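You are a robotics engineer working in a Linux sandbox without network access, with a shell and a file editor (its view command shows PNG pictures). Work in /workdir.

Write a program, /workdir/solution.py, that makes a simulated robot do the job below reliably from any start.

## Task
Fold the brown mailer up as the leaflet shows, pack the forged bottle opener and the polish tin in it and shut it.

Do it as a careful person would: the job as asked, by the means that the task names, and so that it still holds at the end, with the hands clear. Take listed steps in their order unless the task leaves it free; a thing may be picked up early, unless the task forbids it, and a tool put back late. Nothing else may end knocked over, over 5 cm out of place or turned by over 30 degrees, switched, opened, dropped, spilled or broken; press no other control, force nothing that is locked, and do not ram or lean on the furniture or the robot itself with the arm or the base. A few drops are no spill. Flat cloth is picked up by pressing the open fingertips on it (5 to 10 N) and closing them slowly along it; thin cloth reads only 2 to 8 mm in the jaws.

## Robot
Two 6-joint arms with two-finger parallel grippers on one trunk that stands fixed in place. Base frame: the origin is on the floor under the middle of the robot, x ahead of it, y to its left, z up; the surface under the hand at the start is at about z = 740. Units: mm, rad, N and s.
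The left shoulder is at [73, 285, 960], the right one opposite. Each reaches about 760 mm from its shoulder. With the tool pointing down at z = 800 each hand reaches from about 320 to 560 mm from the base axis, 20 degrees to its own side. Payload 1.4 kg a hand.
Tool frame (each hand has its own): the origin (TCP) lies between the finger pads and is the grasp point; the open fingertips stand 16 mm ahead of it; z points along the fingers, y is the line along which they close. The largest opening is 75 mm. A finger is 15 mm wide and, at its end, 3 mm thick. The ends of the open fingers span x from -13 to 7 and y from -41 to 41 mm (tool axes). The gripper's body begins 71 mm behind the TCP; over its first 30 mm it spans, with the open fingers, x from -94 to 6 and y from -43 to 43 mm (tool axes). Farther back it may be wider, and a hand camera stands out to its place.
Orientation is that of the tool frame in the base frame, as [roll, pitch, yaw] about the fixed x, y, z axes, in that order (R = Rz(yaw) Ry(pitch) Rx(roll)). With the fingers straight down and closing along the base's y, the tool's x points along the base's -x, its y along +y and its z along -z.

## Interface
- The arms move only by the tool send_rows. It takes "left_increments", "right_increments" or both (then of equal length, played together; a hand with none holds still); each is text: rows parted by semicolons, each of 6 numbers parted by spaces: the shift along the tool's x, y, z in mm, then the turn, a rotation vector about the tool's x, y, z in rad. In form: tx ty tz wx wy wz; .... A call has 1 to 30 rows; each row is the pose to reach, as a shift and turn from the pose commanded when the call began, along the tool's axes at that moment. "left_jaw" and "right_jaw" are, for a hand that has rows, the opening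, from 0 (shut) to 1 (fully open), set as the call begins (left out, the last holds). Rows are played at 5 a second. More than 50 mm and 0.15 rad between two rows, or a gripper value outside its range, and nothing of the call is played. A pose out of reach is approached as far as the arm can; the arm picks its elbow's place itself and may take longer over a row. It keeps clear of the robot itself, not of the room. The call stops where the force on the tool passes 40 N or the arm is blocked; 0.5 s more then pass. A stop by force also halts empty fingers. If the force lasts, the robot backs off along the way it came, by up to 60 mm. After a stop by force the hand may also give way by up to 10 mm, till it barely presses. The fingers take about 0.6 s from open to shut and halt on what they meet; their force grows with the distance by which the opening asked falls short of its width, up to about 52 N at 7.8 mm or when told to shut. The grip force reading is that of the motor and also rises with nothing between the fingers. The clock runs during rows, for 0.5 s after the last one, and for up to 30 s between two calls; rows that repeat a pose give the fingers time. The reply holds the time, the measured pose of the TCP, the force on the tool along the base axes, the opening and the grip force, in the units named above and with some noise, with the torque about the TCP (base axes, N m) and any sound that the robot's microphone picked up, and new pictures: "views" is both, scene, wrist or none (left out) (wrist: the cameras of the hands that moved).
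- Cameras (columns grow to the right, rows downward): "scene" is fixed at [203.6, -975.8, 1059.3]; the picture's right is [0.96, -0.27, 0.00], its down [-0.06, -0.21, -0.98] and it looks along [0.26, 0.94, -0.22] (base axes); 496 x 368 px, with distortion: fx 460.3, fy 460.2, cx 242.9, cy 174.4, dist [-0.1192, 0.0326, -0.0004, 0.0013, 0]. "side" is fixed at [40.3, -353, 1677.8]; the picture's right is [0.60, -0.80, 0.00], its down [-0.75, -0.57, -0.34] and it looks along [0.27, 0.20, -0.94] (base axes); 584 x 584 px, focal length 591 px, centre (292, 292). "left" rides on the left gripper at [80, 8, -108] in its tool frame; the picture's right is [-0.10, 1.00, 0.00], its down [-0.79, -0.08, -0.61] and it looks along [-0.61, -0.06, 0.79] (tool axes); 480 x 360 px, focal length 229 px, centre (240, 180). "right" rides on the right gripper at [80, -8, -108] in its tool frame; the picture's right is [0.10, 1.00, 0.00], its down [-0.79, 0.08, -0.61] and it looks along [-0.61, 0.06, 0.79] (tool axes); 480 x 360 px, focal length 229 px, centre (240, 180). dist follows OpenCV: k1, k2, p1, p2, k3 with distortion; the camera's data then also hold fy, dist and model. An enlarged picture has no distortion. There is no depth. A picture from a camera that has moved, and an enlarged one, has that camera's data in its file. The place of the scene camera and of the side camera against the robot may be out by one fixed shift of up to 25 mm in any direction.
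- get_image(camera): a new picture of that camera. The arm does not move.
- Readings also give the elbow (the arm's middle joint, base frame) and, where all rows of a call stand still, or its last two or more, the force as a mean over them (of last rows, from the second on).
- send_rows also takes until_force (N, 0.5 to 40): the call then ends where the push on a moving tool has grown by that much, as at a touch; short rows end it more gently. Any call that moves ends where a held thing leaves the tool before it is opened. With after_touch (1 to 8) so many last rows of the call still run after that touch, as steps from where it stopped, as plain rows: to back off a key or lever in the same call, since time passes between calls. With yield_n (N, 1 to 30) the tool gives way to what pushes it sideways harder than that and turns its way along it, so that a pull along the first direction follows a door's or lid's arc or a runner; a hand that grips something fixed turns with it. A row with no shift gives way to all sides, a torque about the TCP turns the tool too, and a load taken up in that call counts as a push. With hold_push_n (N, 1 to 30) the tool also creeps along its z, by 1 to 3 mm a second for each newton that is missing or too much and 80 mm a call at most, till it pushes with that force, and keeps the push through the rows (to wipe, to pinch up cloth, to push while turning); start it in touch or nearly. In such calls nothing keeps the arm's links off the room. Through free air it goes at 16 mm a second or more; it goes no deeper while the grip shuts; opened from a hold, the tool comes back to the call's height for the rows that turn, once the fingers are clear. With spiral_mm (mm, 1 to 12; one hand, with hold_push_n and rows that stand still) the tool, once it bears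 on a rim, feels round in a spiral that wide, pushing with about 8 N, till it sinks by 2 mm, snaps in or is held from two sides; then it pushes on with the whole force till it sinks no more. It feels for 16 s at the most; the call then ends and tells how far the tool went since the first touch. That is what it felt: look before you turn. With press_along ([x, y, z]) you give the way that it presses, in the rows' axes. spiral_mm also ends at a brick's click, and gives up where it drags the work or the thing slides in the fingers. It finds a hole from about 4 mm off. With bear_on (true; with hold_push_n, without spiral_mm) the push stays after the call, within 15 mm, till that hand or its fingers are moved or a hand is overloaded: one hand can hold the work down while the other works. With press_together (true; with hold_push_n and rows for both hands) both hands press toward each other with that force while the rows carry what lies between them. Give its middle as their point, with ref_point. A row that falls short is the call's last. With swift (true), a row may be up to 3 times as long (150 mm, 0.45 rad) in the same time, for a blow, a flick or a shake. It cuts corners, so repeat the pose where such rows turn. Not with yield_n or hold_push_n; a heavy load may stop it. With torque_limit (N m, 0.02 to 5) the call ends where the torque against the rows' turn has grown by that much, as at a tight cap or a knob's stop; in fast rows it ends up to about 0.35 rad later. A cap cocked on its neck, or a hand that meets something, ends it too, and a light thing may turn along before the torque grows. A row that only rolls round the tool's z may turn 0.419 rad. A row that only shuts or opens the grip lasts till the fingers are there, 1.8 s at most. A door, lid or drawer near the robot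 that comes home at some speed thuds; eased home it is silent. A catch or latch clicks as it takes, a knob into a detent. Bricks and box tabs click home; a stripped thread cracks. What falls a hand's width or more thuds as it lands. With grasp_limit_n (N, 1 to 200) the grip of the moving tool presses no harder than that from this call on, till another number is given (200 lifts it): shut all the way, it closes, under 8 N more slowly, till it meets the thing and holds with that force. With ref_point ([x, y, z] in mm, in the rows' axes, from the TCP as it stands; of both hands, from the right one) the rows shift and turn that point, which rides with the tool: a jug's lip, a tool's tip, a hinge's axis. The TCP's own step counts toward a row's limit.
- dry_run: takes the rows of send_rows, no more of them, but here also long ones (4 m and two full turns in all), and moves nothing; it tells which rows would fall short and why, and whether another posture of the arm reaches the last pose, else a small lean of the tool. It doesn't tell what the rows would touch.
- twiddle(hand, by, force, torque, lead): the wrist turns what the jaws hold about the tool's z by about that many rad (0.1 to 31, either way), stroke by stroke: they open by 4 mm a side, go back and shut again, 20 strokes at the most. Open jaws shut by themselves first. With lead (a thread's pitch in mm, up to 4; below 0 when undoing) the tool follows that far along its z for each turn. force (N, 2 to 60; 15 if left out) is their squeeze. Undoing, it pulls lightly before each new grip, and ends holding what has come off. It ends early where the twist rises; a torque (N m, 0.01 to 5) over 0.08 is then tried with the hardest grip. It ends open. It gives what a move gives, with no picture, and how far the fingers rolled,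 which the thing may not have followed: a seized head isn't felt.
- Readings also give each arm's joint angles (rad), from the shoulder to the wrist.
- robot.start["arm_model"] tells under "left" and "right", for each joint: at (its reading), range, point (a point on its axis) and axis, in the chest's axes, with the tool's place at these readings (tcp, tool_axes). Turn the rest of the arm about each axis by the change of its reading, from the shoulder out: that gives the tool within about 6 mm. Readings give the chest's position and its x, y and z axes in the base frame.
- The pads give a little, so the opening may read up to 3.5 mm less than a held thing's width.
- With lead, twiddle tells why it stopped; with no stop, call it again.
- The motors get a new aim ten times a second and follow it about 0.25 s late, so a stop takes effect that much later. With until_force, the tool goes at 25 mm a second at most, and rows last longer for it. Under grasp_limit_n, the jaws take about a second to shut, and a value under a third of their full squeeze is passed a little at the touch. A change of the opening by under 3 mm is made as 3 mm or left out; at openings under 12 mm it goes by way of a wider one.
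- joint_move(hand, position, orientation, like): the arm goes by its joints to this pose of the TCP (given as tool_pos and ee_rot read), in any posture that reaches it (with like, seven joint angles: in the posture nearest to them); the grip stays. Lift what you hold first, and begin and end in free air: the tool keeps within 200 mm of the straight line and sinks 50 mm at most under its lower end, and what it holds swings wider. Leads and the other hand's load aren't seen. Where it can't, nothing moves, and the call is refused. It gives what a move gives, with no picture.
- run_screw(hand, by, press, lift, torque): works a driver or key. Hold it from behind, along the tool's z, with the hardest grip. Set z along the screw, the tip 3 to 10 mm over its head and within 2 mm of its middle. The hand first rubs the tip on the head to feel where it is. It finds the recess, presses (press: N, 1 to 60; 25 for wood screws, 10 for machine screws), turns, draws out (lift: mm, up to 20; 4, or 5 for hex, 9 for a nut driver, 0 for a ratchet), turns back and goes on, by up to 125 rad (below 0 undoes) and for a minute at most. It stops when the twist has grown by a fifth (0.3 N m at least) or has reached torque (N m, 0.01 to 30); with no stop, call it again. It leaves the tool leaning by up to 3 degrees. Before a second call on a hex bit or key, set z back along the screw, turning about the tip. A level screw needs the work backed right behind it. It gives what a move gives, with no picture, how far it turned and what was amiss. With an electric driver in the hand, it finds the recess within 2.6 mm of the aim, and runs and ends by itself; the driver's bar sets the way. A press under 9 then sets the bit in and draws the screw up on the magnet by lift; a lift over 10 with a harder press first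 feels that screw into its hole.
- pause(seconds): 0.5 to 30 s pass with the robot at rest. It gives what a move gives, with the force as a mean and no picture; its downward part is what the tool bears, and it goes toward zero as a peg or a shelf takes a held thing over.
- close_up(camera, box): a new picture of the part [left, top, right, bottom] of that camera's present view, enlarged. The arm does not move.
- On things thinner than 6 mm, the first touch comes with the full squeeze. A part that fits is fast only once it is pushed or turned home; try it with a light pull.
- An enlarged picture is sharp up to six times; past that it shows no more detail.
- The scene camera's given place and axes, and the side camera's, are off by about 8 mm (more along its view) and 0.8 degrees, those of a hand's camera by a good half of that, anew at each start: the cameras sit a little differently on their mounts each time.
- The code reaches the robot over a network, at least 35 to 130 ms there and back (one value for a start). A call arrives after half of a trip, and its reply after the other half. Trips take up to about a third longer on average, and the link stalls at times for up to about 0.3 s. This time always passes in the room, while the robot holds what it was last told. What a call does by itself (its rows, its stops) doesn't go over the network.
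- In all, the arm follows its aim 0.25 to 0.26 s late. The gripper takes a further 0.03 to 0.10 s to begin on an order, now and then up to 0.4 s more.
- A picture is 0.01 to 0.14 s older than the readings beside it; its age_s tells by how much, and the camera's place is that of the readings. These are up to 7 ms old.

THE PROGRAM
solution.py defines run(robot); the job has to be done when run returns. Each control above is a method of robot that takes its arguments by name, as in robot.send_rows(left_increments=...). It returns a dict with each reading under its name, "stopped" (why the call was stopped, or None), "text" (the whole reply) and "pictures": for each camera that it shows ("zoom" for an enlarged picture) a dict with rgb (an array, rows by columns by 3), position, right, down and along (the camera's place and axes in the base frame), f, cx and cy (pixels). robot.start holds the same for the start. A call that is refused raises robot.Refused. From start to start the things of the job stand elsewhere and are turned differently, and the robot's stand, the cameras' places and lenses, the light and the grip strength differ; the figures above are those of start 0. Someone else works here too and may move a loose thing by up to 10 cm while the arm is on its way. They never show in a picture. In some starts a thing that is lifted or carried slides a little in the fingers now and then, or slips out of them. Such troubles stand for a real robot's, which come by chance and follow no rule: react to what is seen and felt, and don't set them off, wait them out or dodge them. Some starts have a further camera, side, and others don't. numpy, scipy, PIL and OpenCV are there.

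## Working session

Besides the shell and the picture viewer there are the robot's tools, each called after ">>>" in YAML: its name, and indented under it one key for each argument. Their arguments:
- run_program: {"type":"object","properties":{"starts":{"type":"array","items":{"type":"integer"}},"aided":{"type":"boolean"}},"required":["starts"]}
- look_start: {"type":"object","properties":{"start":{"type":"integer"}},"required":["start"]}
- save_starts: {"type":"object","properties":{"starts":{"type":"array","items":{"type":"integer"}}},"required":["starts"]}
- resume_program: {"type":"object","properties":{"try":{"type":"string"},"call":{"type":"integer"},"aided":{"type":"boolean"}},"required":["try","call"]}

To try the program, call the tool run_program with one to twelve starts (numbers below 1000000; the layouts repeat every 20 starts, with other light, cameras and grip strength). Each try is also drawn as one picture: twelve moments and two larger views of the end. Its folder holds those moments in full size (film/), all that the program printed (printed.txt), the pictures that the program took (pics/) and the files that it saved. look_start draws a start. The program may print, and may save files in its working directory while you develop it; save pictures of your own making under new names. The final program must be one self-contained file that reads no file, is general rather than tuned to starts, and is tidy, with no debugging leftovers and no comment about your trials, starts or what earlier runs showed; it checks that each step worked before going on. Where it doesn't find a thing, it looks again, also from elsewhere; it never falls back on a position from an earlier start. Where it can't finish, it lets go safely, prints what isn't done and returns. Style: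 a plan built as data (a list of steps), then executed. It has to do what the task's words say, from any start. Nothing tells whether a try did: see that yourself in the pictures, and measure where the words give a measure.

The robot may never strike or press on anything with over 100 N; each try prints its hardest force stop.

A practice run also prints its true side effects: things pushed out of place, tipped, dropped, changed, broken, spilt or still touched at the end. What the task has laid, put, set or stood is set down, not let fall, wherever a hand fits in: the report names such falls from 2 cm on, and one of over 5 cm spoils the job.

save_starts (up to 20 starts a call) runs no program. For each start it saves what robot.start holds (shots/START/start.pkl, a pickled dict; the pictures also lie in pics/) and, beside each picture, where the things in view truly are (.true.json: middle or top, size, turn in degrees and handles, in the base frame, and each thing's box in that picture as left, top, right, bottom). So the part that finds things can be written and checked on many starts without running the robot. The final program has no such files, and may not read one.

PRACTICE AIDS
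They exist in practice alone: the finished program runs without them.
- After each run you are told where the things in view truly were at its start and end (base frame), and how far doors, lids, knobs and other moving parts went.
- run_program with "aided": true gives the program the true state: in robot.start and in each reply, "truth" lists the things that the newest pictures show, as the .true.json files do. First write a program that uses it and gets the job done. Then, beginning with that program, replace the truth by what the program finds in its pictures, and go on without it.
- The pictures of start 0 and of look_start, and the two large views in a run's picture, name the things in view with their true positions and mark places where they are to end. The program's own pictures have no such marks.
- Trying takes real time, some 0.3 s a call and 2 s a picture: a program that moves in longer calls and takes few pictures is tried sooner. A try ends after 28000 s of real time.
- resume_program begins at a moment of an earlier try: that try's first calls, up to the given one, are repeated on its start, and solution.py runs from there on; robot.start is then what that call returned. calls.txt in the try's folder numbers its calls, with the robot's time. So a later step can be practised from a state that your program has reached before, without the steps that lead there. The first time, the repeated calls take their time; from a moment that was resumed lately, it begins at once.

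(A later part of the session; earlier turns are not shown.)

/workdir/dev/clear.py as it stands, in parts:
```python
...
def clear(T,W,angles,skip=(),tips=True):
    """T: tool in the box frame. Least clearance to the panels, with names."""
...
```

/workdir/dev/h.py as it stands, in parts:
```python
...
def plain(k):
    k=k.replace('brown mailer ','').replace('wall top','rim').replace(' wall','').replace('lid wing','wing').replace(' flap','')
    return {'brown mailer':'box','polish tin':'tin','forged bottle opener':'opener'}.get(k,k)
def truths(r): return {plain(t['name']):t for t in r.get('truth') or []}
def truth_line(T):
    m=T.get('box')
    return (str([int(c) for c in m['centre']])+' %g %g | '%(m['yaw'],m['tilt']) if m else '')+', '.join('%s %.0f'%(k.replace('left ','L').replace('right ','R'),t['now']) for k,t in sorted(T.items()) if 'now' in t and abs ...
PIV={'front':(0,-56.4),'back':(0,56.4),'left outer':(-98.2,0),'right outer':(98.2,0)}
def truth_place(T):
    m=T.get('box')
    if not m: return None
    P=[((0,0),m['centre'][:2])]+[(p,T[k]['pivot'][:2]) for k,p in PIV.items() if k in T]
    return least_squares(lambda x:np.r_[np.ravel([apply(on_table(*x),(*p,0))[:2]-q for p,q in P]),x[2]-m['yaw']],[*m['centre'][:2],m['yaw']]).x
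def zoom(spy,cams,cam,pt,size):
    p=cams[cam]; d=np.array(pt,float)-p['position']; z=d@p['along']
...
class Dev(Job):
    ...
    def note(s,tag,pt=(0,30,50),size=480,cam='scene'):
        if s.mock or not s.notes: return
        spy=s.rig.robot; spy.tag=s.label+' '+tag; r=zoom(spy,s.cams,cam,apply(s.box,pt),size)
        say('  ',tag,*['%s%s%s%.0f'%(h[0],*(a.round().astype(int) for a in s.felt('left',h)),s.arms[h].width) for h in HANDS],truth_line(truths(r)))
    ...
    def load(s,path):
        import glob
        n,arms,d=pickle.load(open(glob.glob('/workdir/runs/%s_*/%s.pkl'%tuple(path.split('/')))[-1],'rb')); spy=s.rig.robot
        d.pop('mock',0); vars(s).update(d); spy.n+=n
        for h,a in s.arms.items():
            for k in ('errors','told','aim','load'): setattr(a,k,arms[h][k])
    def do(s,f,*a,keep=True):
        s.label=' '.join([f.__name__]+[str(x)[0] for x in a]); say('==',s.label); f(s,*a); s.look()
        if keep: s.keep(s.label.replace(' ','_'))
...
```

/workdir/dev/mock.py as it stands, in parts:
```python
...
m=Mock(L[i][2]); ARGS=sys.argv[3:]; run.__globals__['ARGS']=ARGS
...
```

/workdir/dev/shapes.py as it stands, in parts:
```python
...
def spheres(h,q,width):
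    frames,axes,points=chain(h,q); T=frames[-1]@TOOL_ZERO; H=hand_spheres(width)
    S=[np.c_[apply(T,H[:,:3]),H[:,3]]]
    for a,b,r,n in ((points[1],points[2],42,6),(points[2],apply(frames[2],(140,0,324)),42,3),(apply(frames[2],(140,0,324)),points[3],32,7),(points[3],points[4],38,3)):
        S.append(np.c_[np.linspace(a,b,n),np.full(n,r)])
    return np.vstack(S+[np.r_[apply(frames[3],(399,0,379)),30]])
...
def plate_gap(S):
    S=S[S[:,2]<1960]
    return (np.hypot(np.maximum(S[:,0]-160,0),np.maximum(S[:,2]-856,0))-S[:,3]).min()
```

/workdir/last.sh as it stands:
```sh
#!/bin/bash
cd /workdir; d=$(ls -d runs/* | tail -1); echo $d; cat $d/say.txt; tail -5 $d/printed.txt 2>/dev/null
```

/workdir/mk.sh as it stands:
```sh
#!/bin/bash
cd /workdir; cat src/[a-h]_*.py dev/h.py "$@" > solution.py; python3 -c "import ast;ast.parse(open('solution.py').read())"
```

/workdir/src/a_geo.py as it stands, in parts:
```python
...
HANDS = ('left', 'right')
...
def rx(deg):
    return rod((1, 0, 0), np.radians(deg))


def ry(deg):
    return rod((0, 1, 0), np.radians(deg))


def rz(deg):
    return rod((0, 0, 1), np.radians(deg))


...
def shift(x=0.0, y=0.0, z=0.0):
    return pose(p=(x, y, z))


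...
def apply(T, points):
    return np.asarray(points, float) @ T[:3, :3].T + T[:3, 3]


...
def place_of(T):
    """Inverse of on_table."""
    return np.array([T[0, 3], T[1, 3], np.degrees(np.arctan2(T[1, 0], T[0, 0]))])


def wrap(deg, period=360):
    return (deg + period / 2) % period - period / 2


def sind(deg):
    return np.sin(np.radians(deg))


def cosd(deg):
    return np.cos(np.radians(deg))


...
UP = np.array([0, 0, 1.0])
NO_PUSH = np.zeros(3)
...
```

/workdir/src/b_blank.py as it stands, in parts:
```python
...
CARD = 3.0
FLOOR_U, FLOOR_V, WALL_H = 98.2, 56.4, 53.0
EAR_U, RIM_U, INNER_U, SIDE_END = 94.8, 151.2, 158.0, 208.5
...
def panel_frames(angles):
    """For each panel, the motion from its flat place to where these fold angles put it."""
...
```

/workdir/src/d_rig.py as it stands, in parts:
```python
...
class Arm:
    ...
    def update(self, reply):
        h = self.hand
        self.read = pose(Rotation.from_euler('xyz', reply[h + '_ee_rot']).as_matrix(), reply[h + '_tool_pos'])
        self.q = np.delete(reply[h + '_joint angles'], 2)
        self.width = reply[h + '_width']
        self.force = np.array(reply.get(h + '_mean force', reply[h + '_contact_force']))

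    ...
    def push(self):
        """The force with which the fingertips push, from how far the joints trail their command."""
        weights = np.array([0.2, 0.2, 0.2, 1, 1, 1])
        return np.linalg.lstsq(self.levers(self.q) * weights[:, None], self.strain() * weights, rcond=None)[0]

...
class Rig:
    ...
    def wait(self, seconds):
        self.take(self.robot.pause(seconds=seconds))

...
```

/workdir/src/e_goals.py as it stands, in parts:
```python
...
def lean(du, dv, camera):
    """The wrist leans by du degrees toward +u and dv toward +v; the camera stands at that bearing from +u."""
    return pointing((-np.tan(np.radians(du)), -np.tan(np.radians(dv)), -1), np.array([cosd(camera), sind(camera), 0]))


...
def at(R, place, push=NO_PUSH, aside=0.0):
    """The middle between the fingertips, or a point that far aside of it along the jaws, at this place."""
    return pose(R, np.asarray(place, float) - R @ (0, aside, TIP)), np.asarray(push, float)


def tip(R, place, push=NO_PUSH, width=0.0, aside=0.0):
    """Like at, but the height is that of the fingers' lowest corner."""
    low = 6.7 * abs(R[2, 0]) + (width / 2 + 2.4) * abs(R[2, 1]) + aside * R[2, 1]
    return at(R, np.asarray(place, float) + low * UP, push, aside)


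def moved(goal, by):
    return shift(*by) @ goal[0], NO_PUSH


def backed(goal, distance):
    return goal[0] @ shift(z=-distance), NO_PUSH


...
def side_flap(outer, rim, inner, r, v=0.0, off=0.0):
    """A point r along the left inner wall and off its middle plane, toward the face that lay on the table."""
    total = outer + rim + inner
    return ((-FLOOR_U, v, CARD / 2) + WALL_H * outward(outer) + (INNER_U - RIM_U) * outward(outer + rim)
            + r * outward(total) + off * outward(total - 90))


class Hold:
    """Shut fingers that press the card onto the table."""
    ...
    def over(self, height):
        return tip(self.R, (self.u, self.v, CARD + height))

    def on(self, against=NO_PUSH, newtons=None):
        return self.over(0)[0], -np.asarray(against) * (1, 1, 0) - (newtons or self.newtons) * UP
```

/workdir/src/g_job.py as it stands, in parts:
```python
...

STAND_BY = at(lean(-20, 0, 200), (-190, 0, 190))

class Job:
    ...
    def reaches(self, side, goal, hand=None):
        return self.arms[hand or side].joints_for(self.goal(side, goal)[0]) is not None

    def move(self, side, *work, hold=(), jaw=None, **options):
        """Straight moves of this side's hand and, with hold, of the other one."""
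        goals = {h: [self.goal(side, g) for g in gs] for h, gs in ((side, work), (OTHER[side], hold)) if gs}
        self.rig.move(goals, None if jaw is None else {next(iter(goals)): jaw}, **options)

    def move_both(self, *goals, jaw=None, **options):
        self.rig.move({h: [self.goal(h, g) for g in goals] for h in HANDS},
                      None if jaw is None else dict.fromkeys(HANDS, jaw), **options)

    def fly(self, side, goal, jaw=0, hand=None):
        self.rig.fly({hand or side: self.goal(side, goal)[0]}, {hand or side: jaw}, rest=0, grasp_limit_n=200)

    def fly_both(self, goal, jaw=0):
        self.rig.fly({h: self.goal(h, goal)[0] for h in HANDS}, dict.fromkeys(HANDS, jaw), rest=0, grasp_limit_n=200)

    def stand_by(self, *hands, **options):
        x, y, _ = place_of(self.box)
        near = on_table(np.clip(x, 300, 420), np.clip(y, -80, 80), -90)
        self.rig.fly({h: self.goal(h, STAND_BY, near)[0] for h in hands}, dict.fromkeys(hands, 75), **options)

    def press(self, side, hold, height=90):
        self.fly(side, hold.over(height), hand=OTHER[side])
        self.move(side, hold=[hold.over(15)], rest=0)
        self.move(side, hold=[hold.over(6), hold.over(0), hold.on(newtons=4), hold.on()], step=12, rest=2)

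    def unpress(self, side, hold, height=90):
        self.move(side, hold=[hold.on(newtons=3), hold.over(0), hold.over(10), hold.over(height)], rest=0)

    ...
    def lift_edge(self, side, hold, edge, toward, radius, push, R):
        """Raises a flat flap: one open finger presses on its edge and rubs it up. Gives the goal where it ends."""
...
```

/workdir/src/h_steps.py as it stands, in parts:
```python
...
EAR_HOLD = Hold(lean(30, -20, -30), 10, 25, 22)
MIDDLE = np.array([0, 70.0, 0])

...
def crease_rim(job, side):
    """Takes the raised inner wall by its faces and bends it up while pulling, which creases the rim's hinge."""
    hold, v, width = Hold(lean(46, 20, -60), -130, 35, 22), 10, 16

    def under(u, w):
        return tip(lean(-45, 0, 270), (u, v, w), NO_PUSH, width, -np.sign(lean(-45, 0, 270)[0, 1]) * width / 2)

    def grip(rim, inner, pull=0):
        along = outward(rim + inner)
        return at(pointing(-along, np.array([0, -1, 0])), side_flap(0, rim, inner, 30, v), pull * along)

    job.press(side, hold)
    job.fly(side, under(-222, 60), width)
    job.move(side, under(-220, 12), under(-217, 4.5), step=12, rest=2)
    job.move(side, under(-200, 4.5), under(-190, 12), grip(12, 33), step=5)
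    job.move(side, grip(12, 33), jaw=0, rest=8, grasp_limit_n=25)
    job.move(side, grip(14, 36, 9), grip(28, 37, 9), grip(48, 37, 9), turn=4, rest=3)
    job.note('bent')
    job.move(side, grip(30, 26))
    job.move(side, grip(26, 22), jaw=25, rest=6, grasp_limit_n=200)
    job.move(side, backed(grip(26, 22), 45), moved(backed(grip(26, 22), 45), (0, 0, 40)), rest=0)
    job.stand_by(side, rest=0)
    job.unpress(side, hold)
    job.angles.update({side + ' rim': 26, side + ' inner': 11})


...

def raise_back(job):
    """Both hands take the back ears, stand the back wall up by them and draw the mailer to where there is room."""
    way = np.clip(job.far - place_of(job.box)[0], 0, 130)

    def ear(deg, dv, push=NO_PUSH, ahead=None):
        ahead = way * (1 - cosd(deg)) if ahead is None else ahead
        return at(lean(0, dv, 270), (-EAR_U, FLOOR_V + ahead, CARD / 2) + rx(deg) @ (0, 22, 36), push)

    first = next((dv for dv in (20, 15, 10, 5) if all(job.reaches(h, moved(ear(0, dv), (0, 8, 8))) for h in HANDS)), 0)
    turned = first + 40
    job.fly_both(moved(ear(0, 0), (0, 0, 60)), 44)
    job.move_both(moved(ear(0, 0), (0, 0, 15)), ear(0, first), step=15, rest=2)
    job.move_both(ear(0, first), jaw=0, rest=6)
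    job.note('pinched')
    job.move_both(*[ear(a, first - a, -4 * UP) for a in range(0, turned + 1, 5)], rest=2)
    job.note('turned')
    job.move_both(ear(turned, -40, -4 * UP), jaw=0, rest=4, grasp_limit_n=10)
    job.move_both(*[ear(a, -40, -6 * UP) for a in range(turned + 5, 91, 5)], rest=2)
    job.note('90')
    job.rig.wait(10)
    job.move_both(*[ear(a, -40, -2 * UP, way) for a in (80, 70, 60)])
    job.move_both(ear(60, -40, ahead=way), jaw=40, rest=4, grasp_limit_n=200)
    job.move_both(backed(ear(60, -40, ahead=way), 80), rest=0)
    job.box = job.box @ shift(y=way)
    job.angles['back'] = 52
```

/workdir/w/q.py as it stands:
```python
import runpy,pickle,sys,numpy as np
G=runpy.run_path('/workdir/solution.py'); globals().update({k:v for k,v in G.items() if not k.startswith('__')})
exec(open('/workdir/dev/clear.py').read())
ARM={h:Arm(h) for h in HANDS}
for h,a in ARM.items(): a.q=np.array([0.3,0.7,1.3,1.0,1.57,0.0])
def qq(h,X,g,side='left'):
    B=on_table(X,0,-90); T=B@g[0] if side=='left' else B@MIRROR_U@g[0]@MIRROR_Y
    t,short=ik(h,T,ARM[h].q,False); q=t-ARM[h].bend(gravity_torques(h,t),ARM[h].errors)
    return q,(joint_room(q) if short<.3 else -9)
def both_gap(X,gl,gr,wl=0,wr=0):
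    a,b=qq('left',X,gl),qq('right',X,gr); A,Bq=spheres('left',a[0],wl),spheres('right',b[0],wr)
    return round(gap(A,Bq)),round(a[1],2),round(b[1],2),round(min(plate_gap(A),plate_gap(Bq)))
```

View /workdir/w/o.png

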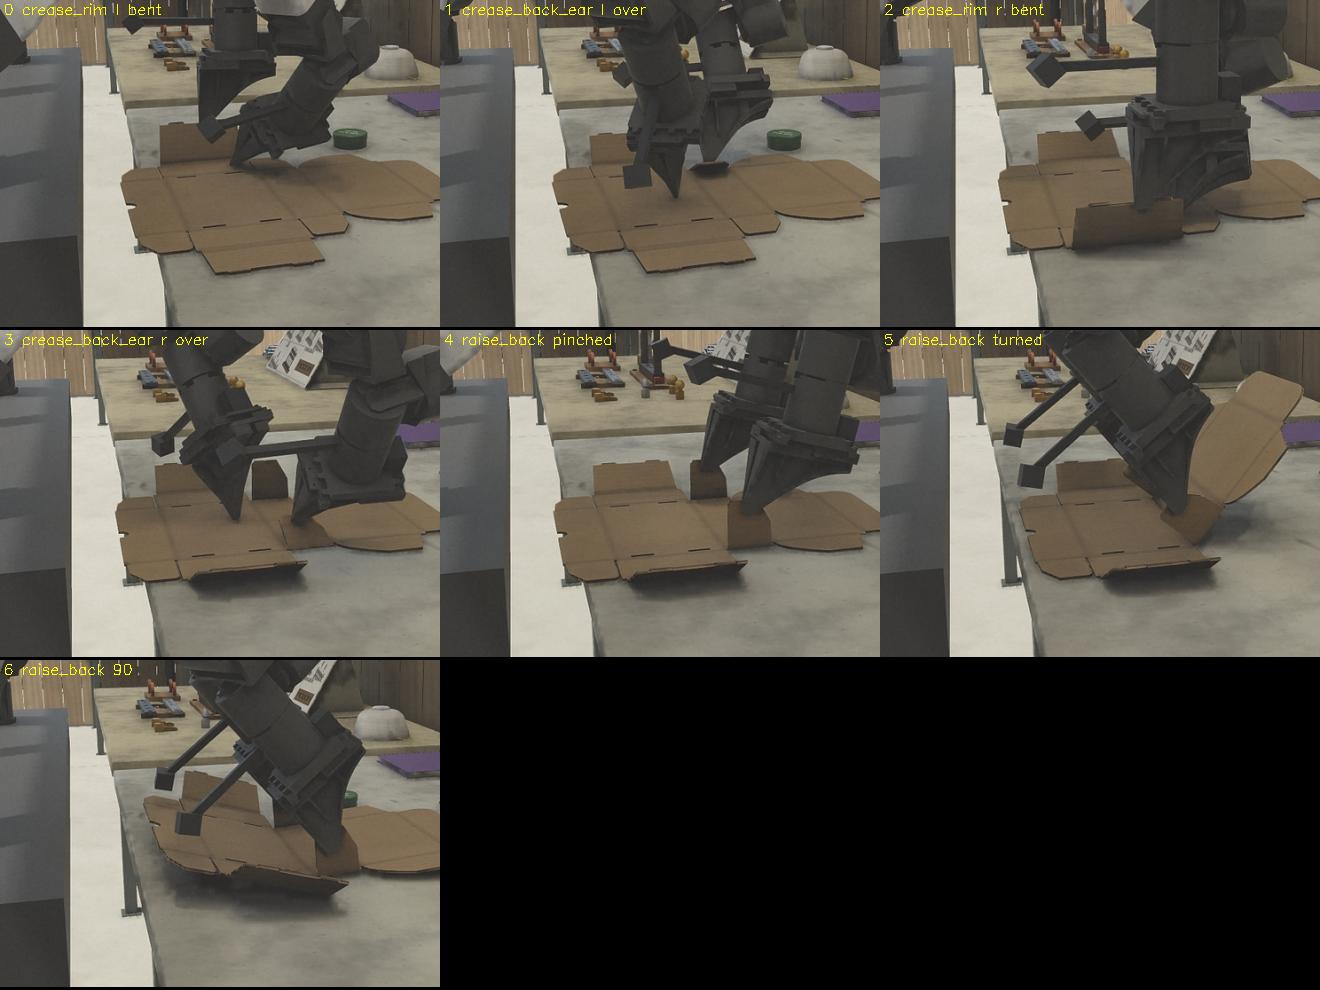

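```bash
cd /workdir && python3 - <<'E'
s=open('src/h_steps.py').read()
s=s.replace("-130, 35, 22), 10, 16","-130, 35, 22), 10, 38")
s=s.replace("job.fly(side, under(-222, 60), width)\n    job.move(side, under(-220, 12), under(-217, 4.5), step=12, rest=2)\n    job.move(side, under(-200, 4.5), under(-190, 12), grip(12, 33), step=5)",
 "job.fly(side, under(-225, 60), width)\n    job.move(side, under(-222, 12), under(-217, 4.5), step=12, rest=2)\n    job.move(side, under(-200, 4.5), grip(6, 39), step=5)")
s=s.replace("job.move(side, grip(12, 33), jaw=0, rest=8, grasp_limit_n=25)","job.move(side, grip(6, 39), jaw=0, rest=8, grasp_limit_n=25)\n    job.note('pinched')")
s=s.replace("grip(14, 36, 9), grip(28, 37, 9), grip(48, 37, 9)","grip(8, 39, 10), grip(28, 37, 10), grip(48, 37, 10)")
s=s.replace('''    def ear(deg, dv, push=NO_PUSH, ahead=None):
        ahead = way * (1 - cosd(deg)) if ahead is None else ahead
''','''    def ear(deg, dv, push=NO_PUSH, ahead=0.0):
''')
a=s.index("    job.move_both(*[ear(a, first - a"); b=s.index("    job.angles['back'] = 52")
s=s[:a]+'''    job.move_both(*[ear(a, first - a, -3 * UP, way * (1 - cosd(a))) for a in range(0, turned + 1, 5)],
                  ear(turned, -40, (0, 2, -3), way), step=10, rest=2)
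    job.box = job.box @ shift(y=way)
    job.note('turned')
    job.move_both(ear(turned, -40, (0, -2, -8)), jaw=0, rest=4, grasp_limit_n=10)
    job.move_both(*[ear(a, -40, (0, -2, -8)) for a in range(turned + 5, 91, 5)], rest=2)
    job.note('90')
    job.rig.wait(10)
    job.move_both(*[ear(a, -40, -2 * UP) for a in (80, 70, 60)])
    job.move_both(ear(60, -40), jaw=40, rest=4, grasp_limit_n=200)
    job.move_both(backed(ear(60, -40), 80), rest=0)
'''+s[b:]
open('src/h_steps.py','w').write(s)
s=open('dev/h.py').read()
s=s.replace("def truths(r): return {plain(t['name']):t for t in r.get('truth') or []}","""def truths(r):
    T={plain(t['name']):t for t in r.get('truth') or []}; m=T.get('box')
    def pitch(k):
        a=rz(-m['yaw'])@T[k]['axis']*(1 if 'left' in k else -1); return np.degrees(np.arctan2(a[2],a[1]))
    if m and m['tilt']<2:
        for h in HANDS:
            if 'front' not in T and h+' front ear' in T: T['front']={'now':-pitch(h+' front ear')}
            if 'back' not in T and h+' back ear' in T: T['back']={'now':pitch(h+' back ear')}
        for h in HANDS:
            if 'lid' not in T and h+' wing' in T and 'back' in T: T['lid']={'now':wrap(pitch(h+' wing')-T['back']['now'])}
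    return T""").replace("if k in T]\n    return least","if 'pivot' in T.get(k,'')]\n    return least")
open('dev/h.py','w').write(s)
E
cat > dev/y2.py <<'E'
def main(job):
    job.load('056/lift_side_flap_l')
    job.do(crease_rim,'left')
    for f in (lift_side_flap,crease_rim): job.do(f,'right')
    job.notes=False
    for side in HANDS:
        for f in (lift_back_ear,crease_back_ear): job.do(f,side)
    job.notes=True
    job.do(raise_back)
E
./mk.sh dev/y2.py; python3 dev/mock.py 056 -1
```

```text
['crease_rim:878'] l {'l finger/left inner': 2}
['crease_rim:878'] r {'r finger/right inner': 2}
['raise_back:934'] k {'l finger/left back ear': 2, 'r finger/right back ear': 2}
['raise_back:936'] k {'l finger/left back ear': -2, 'r finger/right back ear': -2}
ok 99 calls 222 s []
```

>>> resume_program:
  try: "056_start4"
  call: 48
  aided: true

```text
start 4: the program ran to its end; ended at 349 s after 109 calls; force stops 0; side effects: none; picture: runs/057_start4/film.png
truly, at the start (base frame, mm): brown mailer middle [350.0, -43.0, 741.0], turned -95.0 degrees; forged bottle opener middle [582.0, -356.0, 750.0], turned -98.0 degrees; brown mailer inside top [354.0, -43.0, 743.0], turned -95.0 degrees; polish tin middle [524.0, 154.0, 750.0], turned -44.0 degrees; brown mailer left inner wall middle [365.0, 141.0, 741.0], turned to 0.0 degrees (shut 90.0, open 0.0); brown mailer right inner wall middle [335.0, -227.0, 741.0], turned to 0.0 degrees (shut 90.0, open 0.0); brown mailer left wall top middle [362.0, 111.0, 741.0], turned to 0.0 degrees (shut 90.0, open 0.0); brown mailer right wall top middle [337.0, -197.0, 741.0], turned to 0.0 degrees (shut 90.0, open 0.0); brown mailer left front ear middle [278.0, 83.0, 741.0], turned to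 -0.0 degrees (shut 90.0, open 0.0); brown mailer left outer wall middle [360.0, 82.0, 741.0], turned to -0.0 degrees (shut 90.0, open 0.0); brown mailer right front ear middle [259.0, -156.0, 741.0], turned to -0.0 degrees (shut 90.0, open 0.0); brown mailer right outer wall middle [340.0, -168.0, 741.0], turned to -0.0 degrees (shut 90.0, open 0.0); brown mailer left back ear middle [441.0, 70.0, 741.0], turned to 0.0 degrees (shut 90.0, open 0.0)
truly, at the end (base frame, mm): brown mailer middle [427.0, -28.0, 777.0], turned -92.0 degrees; forged bottle opener middle [582.0, -356.0, 750.0], turned -98.0 degrees; brown mailer inside top [431.0, -29.0, 776.0], turned -92.0 degrees; polish tin middle [524.0, 154.0, 750.0], turned -44.0 degrees; brown mailer left front ear middle [368.0, 94.0, 828.0], turned to 0.2 degrees (shut 90.0, open 0.0); brown mailer right front ear middle [358.0, -145.0, 828.0], turned to 0.1 degrees (shut 90.0, open 0.0); brown mailer right inner wall middle [432.0, -205.0, 793.0], turned to 25.7 degrees (shut 90.0, open 0.0); brown mailer left inner wall middle [446.0, 148.0, 793.0], turned to 23.3 degrees (shut 90.0, open 0.0); brown mailer right wall top middle [421.0, -183.0, 778.0], turned to 18.3 degrees (shut 90.0, open 0.0); brown mailer left wall top middle [434.0, 126.0, 778.0], turned to 19.0 degrees (shut 90.0, open 0.0); brown mailer right outer wall middle [421.0, -153.0, 777.0], turned to 0.2 degrees (shut 90.0, open 0.0); brown mailer left outer wall middle [432.0, 96.0, 777.0], turned to 0.0 degrees (shut 90.0, open 0.0); brown mailer right back ear middle [489.0, -127.0, 769.0], turned to 88.7 degrees (shut 90.0, open 0.0); brown mailer left back ear middle [497.0, 63.0, 769.0], turned to 90.1 degrees (shut 90.0, open 0.0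); brown mailer front wall middle [362.0, -26.0, 829.0], turned to 1.3 degrees (shut 90.0, open 0.0); brown mailer right lid wing middle [575.0, -141.0, 754.0], turned to 0.2 degrees (shut 90.0, open 0.0)
truly, parts that move: brown mailer left inner wall turns from 90 (shut) to 0 (open) degrees: 0 at the start, -0.6 to 48.9 on the way, 23.3 at the end; brown mailer right inner wall turns from 90 (shut) to 0 (open) degrees: 0 at the start, -0.6 to 48.7 on the way, 25.7 at the end; brown mailer left wall top turns from 90 (shut) to 0 (open) degrees: 0 at the start, -0.2 to 44.1 on the way, 19 at the end; brown mailer right wall top turns from 90 (shut) to 0 (open) degrees: 0 at the start, -0.2 to 42.9 on the way, 18.3 at the end; brown mailer left front ear turns from 90 (shut) to 0 (open) degrees: -0 at the start, -0 to 0.2 on the way, 0.2 at the end; brown mailer left outer wall turns from 90 (shut) to 0 (open) degrees: -0 at the start, -0.2 to 1.9 on the way, 0 at the end; brown mailer right front ear turns from 90 (shut) to 0 (open) degrees: -0 at the start, -0 to 0.2 on the way, 0.1 at the end; brown mailer right outer wall turns from 90 (shut) to 0 (open) degrees: -0 at the start, -0.1 to 1.2 on the way, 0.2 at the end
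```

```bash
cd /workdir && ./last.sh
```

```text
runs/057_start4
== crease_rim l
   pinched l[-179   10   23][0 0 1]2 r[-131   32    9][  3   1 -21]0 [307, -28, 742] -92 0 | Linner 38, Lrim 7
   bent l[-160    9   37][0 0 7]2 r[-132   31   10][  3   1 -21]0 [305, -27, 742] -93 0 | Linner 39, Louter 2, Lrim 44
look 64 t=132 [304, -25, 742] -93 0 | Linner 24, Lrim 19
checkpoint crease_rim_l 64
== lift_side_flap r
look 77 t=161 [304, -27, 742] -93 0 | Linner 24, Lrim 19, Rinner 26
checkpoint lift_side_flap_r 77
== crease_rim r
   pinched l[133  31  10][ -4   1 -21]0 r[179   8  24][0 0 0]2 [304, -27, 742] -93 0 | Rinner 40, Rrim 6
   bent l[134  32  12][ -4   1 -22]0 r[160   8  38][0 0 6]2 [302, -28, 742] -91 0 | Rinner 42, Rrim 43
look 93 t=195 [302, -28, 742] -92 0 | Linner 23, Lrim 19, Rinner 26, Rrim 18
checkpoint crease_rim_r 93
== lift_back_ear l
look 106 t=221 [303, -27, 742] -92 0 | Lback ear 22, Linner 23, Lrim 19, Rinner 26, Rrim 18
checkpoint lift_back_ear_l 106
== crease_back_ear l
look 118 t=254 [304, -26, 741] -92 0 | Lback ear 91, Linner 23, Lrim 19, Rinner 26, Rrim 18
checkpoint crease_back_ear_l 118
== lift_back_ear r
look 131 t=281 [305, -26, 742] -92 0 | Lback ear 91, Linner 23, Lrim 19, Rback ear 21, Rinner 26, Rrim 18
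checkpoint lift_back_ear_r 131
== crease_back_ear r
look 143 t=313 [305, -27, 741] -92 0 | Lback ear 91, Linner 23, Lrim 19, Rback ear 92, Rinner 26, Rrim 18
checkpoint crease_back_ear_r 143
== raise_back
   pinched l[-94  77  38][0 0 0]2 r[95 77 38][ 0  0 -1]2 [305, -27, 742] -92 0 | Lback ear 90, Linner 23, Lrim 19, Rback ear 90, Rinner 26, Rrim 18
   turned l[-96  37  37][-1 -1  1]2 r[96 36 39][ 0  3 -5]2 [406, -29, 742] -92 0 | back 59, Lback ear 91, Linner 23, Lrim 19, Rback ear 90, Rinner 26, Rrim 18
   90 l[-91  18  19][-2 -6  0]3 r[92 16 21][ 1 -2 -6]3 [405, -28, 741] -93 0 | back 89, Lback ear 90, Linner 23, Lrim 19, Rback ear 88, Rinner 26, Rrim 18
look 157 t=348 [427, -28, 777] -92 38 | Lback ear 90, Linner 23, Lrim 19, Rback ear 89, Rinner 26, Rrim 18
checkpoint raise_back 157
```

```bash
cd /workdir && grep -l wall_tip dev/x*.py; grep -h -B6 -A6 wall_tip $(grep -l wall_tip dev/x*.py | sort -V | tail -1) | cut -c1-220
```

```text
dev/x24.py
dev/x9.py
def run(robot):
    x=X(robot,'/workdir/runs/022_start4/b.pkl'); rig=x.rig
    try:
        RH=lean(40,20,-60); RW=lean(-20,-6,190); U=-25
        x.path('right',RH,(10,5,3),(10,5,25),(10,18,25),step=12); x.press('right',RH,10,18,(0,-3,-22))
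        def P(a,rest):
            i,w,fi,fw=wall_tip(a,rest=rest); return (U,-56.4+i,w,0,fi,fw)
        S=lambda t,h=['left']:x.snap(t,(-80,-30,30),280,hands=h)
        x.path('left',RW,(U,-112,25),P(30,35),step=12)
        x.path('left',RW,*[P(a,35) for a in np.linspace(30,138,12)],step=15,rest=2); S('at 138')
        x.spy.pause(seconds=20); S('20 s')
        x.path('left',RW,*[P(a,80) for a in np.linspace(138,55,7)],step=15,rest=1); S('back')
        x.path('left',RW,(U,-100,70),step=20)
```

```bash
cd /workdir && python3 - <<'E'
s=open('src/h_steps.py').read()
a=s.index("def raise_back")
s=s[:a]+'''def back_ear(deg, dv, push=NO_PUSH, ahead=0.0):
    """The pinch on the left back ear when the back wall stands at this angle."""
    return at(lean(0, dv, 270), (-EAR_U, FLOOR_V + ahead, CARD / 2) + rx(deg) @ (0, 22, 36), push)


def raise_back(job):
    """Both hands take the back ears, stand the back wall up by them and draw the mailer to where there is room."""
    way = np.clip(job.far - place_of(job.box)[0], 0, 130)
    first = next((dv for dv in (20, 15, 10, 5)
                  if all(job.reaches(h, moved(back_ear(0, dv), (0, 8, 8))) for h in HANDS)), 0)
    turned = first + 40
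    job.fly_both(moved(back_ear(0, 0), (0, 0, 60)), 44)
    job.move_both(moved(back_ear(0, 0), (0, 0, 15)), back_ear(0, first), step=15, rest=2)
    job.move_both(back_ear(0, first), jaw=0, rest=6)
    job.move_both(*[back_ear(a, first - a, -3 * UP, way * (1 - cosd(a))) for a in range(0, turned + 1, 5)],
                  back_ear(turned, -40, (0, 2, -3), way), step=10, rest=2)
    job.box = job.box @ shift(y=way)
    job.move_both(back_ear(turned, -40, (0, -2, -8)), jaw=0, rest=4, grasp_limit_n=10)
    job.move_both(*[back_ear(a, -40, (0, -2, -8)) for a in range(turned + 5, 91, 5)], rest=2)
    job.move_both(back_ear(90, -40, (0, 0, -8)), jaw=0, rest=3, grasp_limit_n=200)
    job.note('90')
    job.rig.wait(10)
    job.move_both(*[back_ear(a, 50 - a, -3 * UP) for a in range(85, 44, -5)], back_ear(45, 5), rest=2)
    job.note('45')
    job.move_both(back_ear(45, 5), jaw=40, rest=4)
    job.move_both(moved(back_ear(45, -5), (0, -15, 70)), rest=0)
    job.angles['back'] = 50


def lift_front(job):
    job.press('left', FLOOR_HOLD)
    job.lift_edge('left', FLOOR_HOLD, (-65, -FLOOR_V - WALL_H), (0, 1), 53, 15, lean(0, -9, 180))
    job.stand_by('left', rest=0)
    job.unpress('left', FLOOR_HOLD)
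    job.angles['front'] = 22


def crease_front(job):
    """Pushes the raised front wall far over, so that it springs back to about upright."""
    now, R = job.angles['front'], lean(-30, -22, 180)

    def finger(deg, slack=now):
        along = np.array([0, -cosd(deg), sind(deg)])
        normal = np.array([0, -sind(deg), -cosd(deg)])
        down = max(deg, 110)
        place = ((-45, -FLOOR_V, CARD / 2) + WALL_H * along + 4 * normal
                 - 18 * np.array([0, -cosd(down), sind(down)]))
        moment = np.clip(7 * (deg - slack), 0, 3 * deg + 50)
        return at(R, np.maximum(place, (-999, -999, 7)), -normal * moment / (WALL_H if deg < 100 else WALL_H - 18))

    start = moved(finger(now), (0, -12, 0))
    job.press('left', FLOOR_HOLD)
    job.fly('left', moved(start, (0, 0, 70)))
    job.move('left', start, step=15, rest=1)
    job.move('left', *[finger(a) for a in np.linspace(now, job.overbend, 13)], step=10, rest=2)
    job.note('over')
    job.rig.wait(20)
    job.note('held')
    job.move('left', *[finger(a, 85) for a in np.linspace(job.overbend, 60, 8)], moved(finger(55), (0, 0, 60)), step=12)
    job.stand_by('left', rest=0)
    job.unpress('left', FLOOR_HOLD)
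    job.angles['front'] = 90


def crease_front_ear(job, side):
    """Takes the ear from above and turns it far in, so that it springs back to about square."""
    wall, now = job.angles['front'], job.angles[side + ' front ear']
    hold = Hold(lean(40, -10, -60), 25, 10, 22)

    def grip(deg, turn=None):
        ear = panel_frames({'front': min(wall, 92), 'left front ear': deg})['left front ear']
        return at(lean(0, 0, 360 - (deg if turn is None else turn)), apply(ear, (-EAR_U - 36, -FLOOR_V - 32, CARD / 2)))

    start = max(now, 25)
    job.press(side, hold)
    job.fly(side, moved(grip(now + 5, start), (0, 0, 60)), 44)
    job.move(side, grip(now + 5, start), step=15, rest=1)
    job.move(side, grip(start), jaw=0, rest=6, step=6, grasp_limit_n=15)
    job.note('pinched')
    job.move(side, *[grip(a) for a in np.linspace(start, 160, 20)], rest=2)
    job.note('over')
    job.rig.wait(8)
    job.move(side, *[grip(a) for a in np.linspace(160, 95, 10)])
    job.move(side, grip(95), jaw=25, rest=4, grasp_limit_n=200)
    job.move(side, moved(grip(95), (0, 0, 70)), rest=0)
    job.stand_by(side, rest=0)
    job.unpress(side, hold)
    job.angles[side + ' front ear'] = 93


def roll(job, side):
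    """Stands the outer wall up, rolls the inner wall over the ears and pinches it home."""
    v, bend = -6, job.angles[side + ' inner'] + 3

    def finger(place, du=0, width=0, push=(0, 0)):
        R = ry(du) @ lean(0, -27, 270)
        return at(R, (place[0], v, place[-1]), (push[0], 0, push[1]), np.sign(R[0, 1]) * width / 2)

    def flap(outer, rim, inner, r, off=3.5):
        return side_flap(outer, rim, inner, r, v, off)

    job.fly(side, finger((-225, 60), -45))
    job.move(side, finger((-212, 14), -45), step=15, rest=0)
    job.move(side, finger((-190, 11), -45), finger((-168, 10), -45), finger(flap(10, 36, bend, 10), -45, 0, (1, 2)),
             finger(flap(25, 36, bend, 10), -45, 0, (1, 2)), finger(flap(45, 35, bend, 10), -35, 0, (2, 1)),
             finger(flap(65, 35, bend, 10), -15, 0, (2, 0)), finger(flap(80, 35, bend, 12), 0, 0, (2, 0)), step=8)
    job.note('80')
    job.move(side, finger(flap(85, 38, bend, 15), 0, 40, (2, -1)), jaw=40, step=8, rest=2)
    job.move(side, finger(flap(89, 55, bend + 3, 18), 0, 40, (1, -2)), finger(flap(89, 75, bend + 5, 18), 0, 40, (1, -3)),
             finger(flap(89, 90, bend + 5, 20), 0, 40, (1, -4)), step=6)
    job.note('over')
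    for inner in (45, 65):
        place = flap(89, 90, inner, 30, 1.5)
        job.move(side, finger(place, 0, place[0] + 100, (3, -4)), jaw=place[0] + 100, step=6)
    job.note('65')
    job.move(side, finger((-92, 28), push=(1, 2)), jaw=0, rest=8, grasp_limit_n=30)
    job.note('pinched')
    job.move(side, finger((-95, 26), push=(0, -8)), jaw=0, rest=6, grasp_limit_n=12)
    job.move(side, finger((-95, 16), push=(0, -10)), step=4, rest=3)
    job.note('down')
    job.move(side, finger((-95, 20)), jaw=30, rest=4, grasp_limit_n=200)
    job.move(side, backed(finger((-95, 20)), 90), rest=0)
    job.stand_by(side, rest=0)
    job.angles.update({side + ' outer': 90, side + ' rim': 85, side + ' inner': 95})


def roll_first_side(job):
    """The right hand holds the back wall upright by its ear while the left side is rolled."""
    now = job.angles['back']
    job.fly('right', moved(back_ear(now, 40 - now), (0, -15, 70)), 44)
    job.move('right', back_ear(now, 50 - now), step=15, rest=1)
    job.move('right', back_ear(now, 50 - now), jaw=0, rest=6)
    job.move('right', *[back_ear(a, 50 - a, -(4 + (a - now) / 4) * UP) for a in np.linspace(now, 90, 9)],
             back_ear(90, -40, -18 * UP), rest=2)
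    job.angles['back'] = 90
    job.note('held')
    roll(job, 'left')
    job.move('right', back_ear(90, -40))
    job.move('right', back_ear(90, -40), jaw=30, rest=4)
    job.move('right', backed(back_ear(90, -40), 90), rest=0)


def roll_second_side(job):
    hold = Hold(lean(15, -28, 270), 35, -5)
    job.press('right', hold)
    roll(job, 'right')
    job.unpress('right', hold)


'''
s=s.replace("MIDDLE = np","FLOOR_HOLD = Hold(lean(40, -10, -60), 0, 10, 22)\nMIDDLE = np")
open('src/h_steps.py','w').write(s)
E
cat > dev/y3.py <<'E'
def main(job):
    job.load('057/crease_back_ear_r'); job.overbend=146
    job.do(raise_back); job.do(lift_front); job.do(crease_front)
    for side in HANDS: job.do(crease_front_ear,side)
    job.do(roll_first_side); job.do(roll_second_side)
E
./mk.sh dev/y3.py; python3 dev/mock.py 057 -1
```

```text
['raise_back:937'] k {'l finger/left back ear': 2, 'r finger/right back ear': 2}
['raise_back:938'] k {'l finger/left back ear': -2, 'r finger/right back ear': -3}
['press:749', 'lift_front:954'] t {'r body/right back ear': 3}
['lift_edge:775', 'lift_front:955'] t {'r body/right back ear': 3}
['lift_edge:777', 'lift_front:955'] t {'r body/right back ear': 3}
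['lift_edge:784', 'lift_front:955'] t {'r body/right back ear': 3}
['unpress:752', 'lift_front:957'] t {'r body/right back ear': 3}
['press:749', 'crease_front:975'] t {'r body/right back ear': 3}
['unpress:752', 'crease_front:984'] t {'r body/right back ear': 3}
['press:748', 'crease_front_ear:998'] l {'r body/right back ear': 3}
['press:749', 'crease_front_ear:998'] l {'r body/right back ear': -8}
['crease_front_ear:1003'] l {'l finger/front': 1}
['crease_front_ear:1006'] l {'l finger/front': 1}
['unpress:752', 'crease_front_ear:1010'] l {'r body/right back ear': -8}
['press:748', 'crease_front_ear:998'] r {'l body/left back ear': 2}
['press:749', 'crease_front_ear:998'] r {'l body/left back ear': -9}
['crease_front_ear:1003'] r {'r finger/front': 1}
['crease_front_ear:1006'] r {'r finger/front': 1}
['unpress:752', 'crease_front_ear:1010'] r {'l body/left back ear': -9}
['roll_first_side:1055'] e {'r finger/right back ear': 2}
['roll_first_side:1056'] e {'r finger/right back ear': -1, 'r finger/right front ear': 2}
['roll:1027', 'roll_first_side:1060'] e {'l finger/left inner': -8}
['roll:1037', 'roll_first_side:1060'] e {'l finger/left front ear': 3}
['roll:1039', 'roll_first_side:1060'] e {'l finger/left front ear': -1}
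['roll:1041', 'roll_first_side:1060'] e {'l finger/left front ear': -2}
['roll:1042', 'roll_first_side:1060'] e {'l finger/left front ear': -4}
['roll_first_side:1061'] e {'r finger/right back ear': 2}
['press:747', 'roll_second_side:1068'] e {'l body/tuck': 2}
['press:749', 'roll_second_side:1068'] e {'l body/left rim': 0}
['roll:1027', 'roll_second_side:1069'] e {'r finger/right inner': -9}
['roll:1037', 'roll_second_side:1069'] e {'r finger/right front ear': 3}
['roll:1039', 'roll_second_side:1069'] e {'r finger/right front ear': -2}
['roll:1041', 'roll_second_side:1069'] e {'r finger/right front ear': -2}
['roll:1042', 'roll_second_side:1069'] e {'r finger/right front ear': -4}
['unpress:752', 'roll_second_side:1070'] e {'l body/left rim': 0}
['stand_by:744', 'look:1134'] e {'l body/tuck': 2}
ok 101 calls 244 s []
```

```bash
cd /workdir && cat > w/q2.py <<'E'
exec(open('/workdir/w/q.py').read())
import itertools
def search(A,W,us,vs,dus,dvs,cams,Xs=(385,415),n=4):
    R=[]; SW=[spheres('left',qq('left',X,w)[0],ww) for X in Xs for w,ww in W]
    for u,v,du,dv,cam in itertools.product(us,vs,dus,dvs,cams):
        g=tip(lean(du,dv,cam),(u,v,3)); c=min(clear(moved(g,(0,0,h))[0],0,a,skip=['floor'])[0] for a in A for h in (0,30))
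        if c<4: continue
        Q=[qq('right',X,g) for X in Xs]; room=min(q[1] for q in Q)
        if room<.12: continue
        S=[spheres('right',q[0],0) for q in Q]; gp=min(gap(S[i//len(W)],w) for i,w in enumerate(SW)); pl=min(plate_gap(s) for s in S)
        R.append((min(c*2,gp-20,pl),u,v,du,dv,cam,c,round(gp),round(room,2),round(pl)))
    for r in sorted(R)[-n:]: print(r)
    print()
A=[{'back':b,'left back ear':90,'right back ear':90} for b in (45,58)]
W=[(tip(lean(0,-9,180),(-65,v,w),NO_PUSH,30,s*15),30) for v,w in ((-109,0),(-75,32)) for s in (1,)]+[(at(lean(-30,-22,180),(-45,v,w)),0) for v,w in ((-60,36),(-24,22))]
print([qq('left',X,w[0])[1].round(2) for w in W for X in (385,415)])
search(A,W,(0,15,30),(5,20,35),(20,30,40),(-20,-10,0),(-30,-60,-90))
A=[{'back':b,'left back ear':90,'right back ear':90,'front':90,'right front ear':e} for b,e in ((45,0),(58,100))]
W=[(at(lean(0,0,360-f),apply(panel_frames({'front':90,'left front ear':f})['left front ear'],(-EAR_U-36,-FLOOR_V-32,1.5))),10) for f in (25,60,90,120,160)]
print([qq('left',X,w[0])[1].round(2) for w in W for X in (385,415)],[clear(w[0],4,A[1],skip=['left front ear'])[0] for w in W])
search(A,W,(15,30,45),(-10,5,20,35),(10,20,30,40),(-20,-10,0),(0,-30,-60,-90))
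A=[{'back':90,'left back ear':90,'right back ear':90,'front':90,'right front ear':90,'left front ear':90,'right outer':90,'right rim':90,'right inner':90}]
W=[(at(lean(0,-27,270),(u,-6,w)),ww) for u,w,ww in ((-95,16,9),(-90,28,25),(-100,55,40))]
search(A,W,(15,30,45),(-10,0,10),(0,8,15),(-35,-25),(270,290,310))
E
python3 w/q2.py
```

```text
[np.float64(0.94), np.float64(1.02), np.float64(1.0), np.float64(0.97), np.float64(0.6), np.float64(0.69), np.float64(0.7), np.float64(0.81)]
(10, 15, 5, 30, -10, -60, 5, 30, np.float64(1.17), 62)
(np.float64(10.892612152015381), 30, 5, 30, -20, -60, 7, 31, np.float64(0.97), 62)
(14, 15, 35, 30, -10, -30, 7, 38, np.float64(1.18), 62)
(np.float64(15.39162122511285), 30, 35, 20, -10, -30, 8, 35, np.float64(1.11), 62)
Traceback (most recent call last):
  File "/workdir/w/q2.py", line 20, in <module>
    print([qq('left',X,w[0])[1].round(2) for w in W for X in (385,415)],[clear(w[0],4,A[1],skip=['left front ear'])[0] for w in W])
                                                                         ~~~~~^^^^^^^^^^^^^^^^^^^^^^^^^^^^^^^^^^^^^
  File "<string>", line 25, in clear
  File "/workdir/solution.py", line 64, in inv
    return pose(T[:3, :3].T, -T[:3, :3].T @ T[:3, 3])
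                ~^^^^^^^^
TypeError: tuple indices must be integers or slices, not tuple
```

```bash
cd /workdir && sed -i 's/clear(w\[0\],4/clear(w[0][0],4/; s/^search(A,W,(0,15,30).*//' w/q2.py && python3 w/q2.py 2>&1 | sed 's/np.float64//g'
```

```text
[(0.94), (1.02), (1.0), (0.97), (0.6), (0.69), (0.7), (0.81)]
[(0.51), (0.54), (0.83), (0.76), (0.76), (0.69), (0.72), (0.65), (0.75), (0.69)] [27, 22, 13, 14, 0]
((-23.263229840015825), 15, 5, 20, -10, -90, 8, -3, (1.18), 62)
((-21.462639287478133), 15, 35, 20, -20, -90, 4, -1, (1.2), 62)
((-21.40108337797686), 30, 20, 20, -20, -90, 8, -1, (1.09), 62)
((-19.49206424297856), 30, -10, 20, -10, -90, 6, 1, (1.15), 62)

((4.666102401457863), 30, 0, 8, -35, 270, 7, 25, (0.91), 61)
((9.834062966725668), 15, -10, 15, -25, 270, 7, 30, (0.99), 62)
(10, 45, -10, 8, -25, 270, 5, 37, (0.98), 62)
((10.435526223813255), 15, 10, 15, -35, 270, 6, 30, (0.91), 62)
```

```bash
cd /workdir && python3 - <<'E'
s=open('src/h_steps.py').read()
s=s.replace("FLOOR_HOLD = Hold(lean(40, -10, -60), 0, 10, 22)","FLOOR_HOLD = Hold(lean(30, -10, -30), 5, 28, 24)")
s=s.replace("(-65, -FLOOR_V - WALL_H), (0, 1), 53, 15, lean(0, -9, 180)","(-38, -FLOOR_V - WALL_H), (0, 1), 53, 15, lean(-22, -9, 180)")
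s=s.replace("hold = Hold(lean(40, -10, -60), 25, 10, 22)","hold = Hold(lean(30, 0, -60), 125, 0, 15)")
s=s.replace("Hold(lean(15, -28, 270), 35, -5)","Hold(lean(12, -25, 270), 25, -10)")
open('src/h_steps.py','w').write(s)
E
sed -i 's/(-190, 0, 190))/(-190, -20, 190))/' src/g_job.py
./mk.sh dev/y3.py; python3 dev/mock.py 057 -1 | grep -v 'finger/'
```

```text
['lift_edge:775', 'lift_front:955'] t {'arms': 4}
['lift_edge:777', 'lift_front:955'] t {'arms': -7}
['lift_edge:784', 'lift_front:955'] t {'arms': -2}
['lift_edge:786', 'lift_front:955'] t {'arms': 24}
['crease_front:978'] t {'arms': 21}
['crease_front:982'] t {'arms': 23}
['press:747', 'roll_second_side:1068'] e {'l body/tuck': 2}
['stand_by:744', 'look:1134'] e {'l body/tuck': 2}
ok 101 calls 241 s []
```

```bash
cd /workdir && python3 - <<'E'
s=open('src/e_goals.py').read()
s=s.replace("        return tip(self.R, (self.u, self.v, CARD + height))","        return tip(self.R, (self.u, self.v, CARD + height))\n\n    def clear(self):\n        return moved(backed(self.over(15), 70), (0, 0, 25))")
open('src/e_goals.py','w').write(s)
s=open('src/g_job.py').read()
s=s.replace("def press(self, side, hold, height=90)","def press(self, side, hold)").replace("def unpress(self, side, hold, height=90)","def unpress(self, side, hold)").replace("hold.over(height)","hold.clear()").replace("hold.over(10), hold.clear()","hold.over(15), hold.clear()")
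open('src/g_job.py','w').write(s)
s=open('w/q2.py').read()
s=s[:s.index("A=[{'back':b")]+'''
A=[{'back':b,'left back ear':90,'right back ear':90} for b in (45,58)]
for U,du in ((-38,-30),(-38,-38),(-50,-22),(-50,-30)):
    R=lean(du,-9,180); a=-np.sign(R[1,1])*15
    W=[(tip(R,(U,v,w),(0,f,0),30,a),30) for v,w,f in ((-109+20,0,15),(-104+27,23,15),(-72,32,4))]
    print(U,du,[qq('left',X,w[0])[1].round(2) for w in W for X in (385,415)])
    search(A,W,(0,15),(15,28,40),(20,30,38),(-10,0),(-15,-30,-60),n=3)
'''
open('w/q3.py','w').write(s)
E
./mk.sh dev/y3.py; python3 w/q3.py | sed 's/np.float64//g'
```

```text
-38 -30 [(0.71), (0.82), (0.77), (0.88), (0.79), (0.9)]
((13.612252881558746), 0, 28, 38, -10, -30, 7, 34, (1.05), 62)
((14.165292484727722), 0, 28, 38, 0, -15, 10, 34, (0.96), 62)
(18, 15, 28, 38, 0, -15, 9, 40, (0.95), 62)

-38 -38 [(0.61), (0.73), (0.67), (0.79), (0.7), (0.81)]
((17.872427579235435), 0, 28, 38, 0, -15, 10, 38, (0.96), 62)
(18, 15, 28, 30, -10, -30, 9, 38, (1.18), 62)
(18, 15, 28, 38, 0, -15, 9, 45, (0.95), 62)

-50 -22 [(0.78), (0.88), (0.84), (0.95), (0.87), (0.98)]
((13.645693255243465), 15, 40, 38, -10, -15, 10, 34, (1.04), 62)
((14.502077793293353), 0, 28, 38, 0, -15, 10, 35, (0.96), 62)
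(18, 15, 28, 38, 0, -15, 9, 40, (0.95), 62)

-50 -30 [(0.68), (0.78), (0.74), (0.85), (0.76), (0.87)]
(18, 15, 28, 30, -10, -30, 9, 38, (1.18), 62)
(18, 15, 28, 38, 0, -15, 9, 45, (0.95), 62)
((18.253804912256236), 0, 28, 38, 0, -15, 10, 38, (0.96), 62)
```

```bash
cd /workdir && sed -i 's/FLOOR_HOLD = Hold(lean(30, -10, -30), 5, 28, 24)/FLOOR_HOLD = Hold(lean(38, 0, -15), 8, 28, 24)/; s/(-38, -FLOOR_V - WALL_H), (0, 1), 53, 15, lean(-22, -9, 180)/(-42, -FLOOR_V - WALL_H), (0, 1), 53, 15, lean(-25, -9, 180)/' src/h_steps.py && ./mk.sh dev/y3.py; python3 dev/mock.py 057 -1 | grep -v 'finger/'
```

```text
['lift_edge:778', 'lift_front:958'] t {'arms': 14}
['lift_edge:780', 'lift_front:958'] t {'arms': 9}
['lift_edge:787', 'lift_front:958'] t {'arms': 13}
ok 101 calls 242 s []
```

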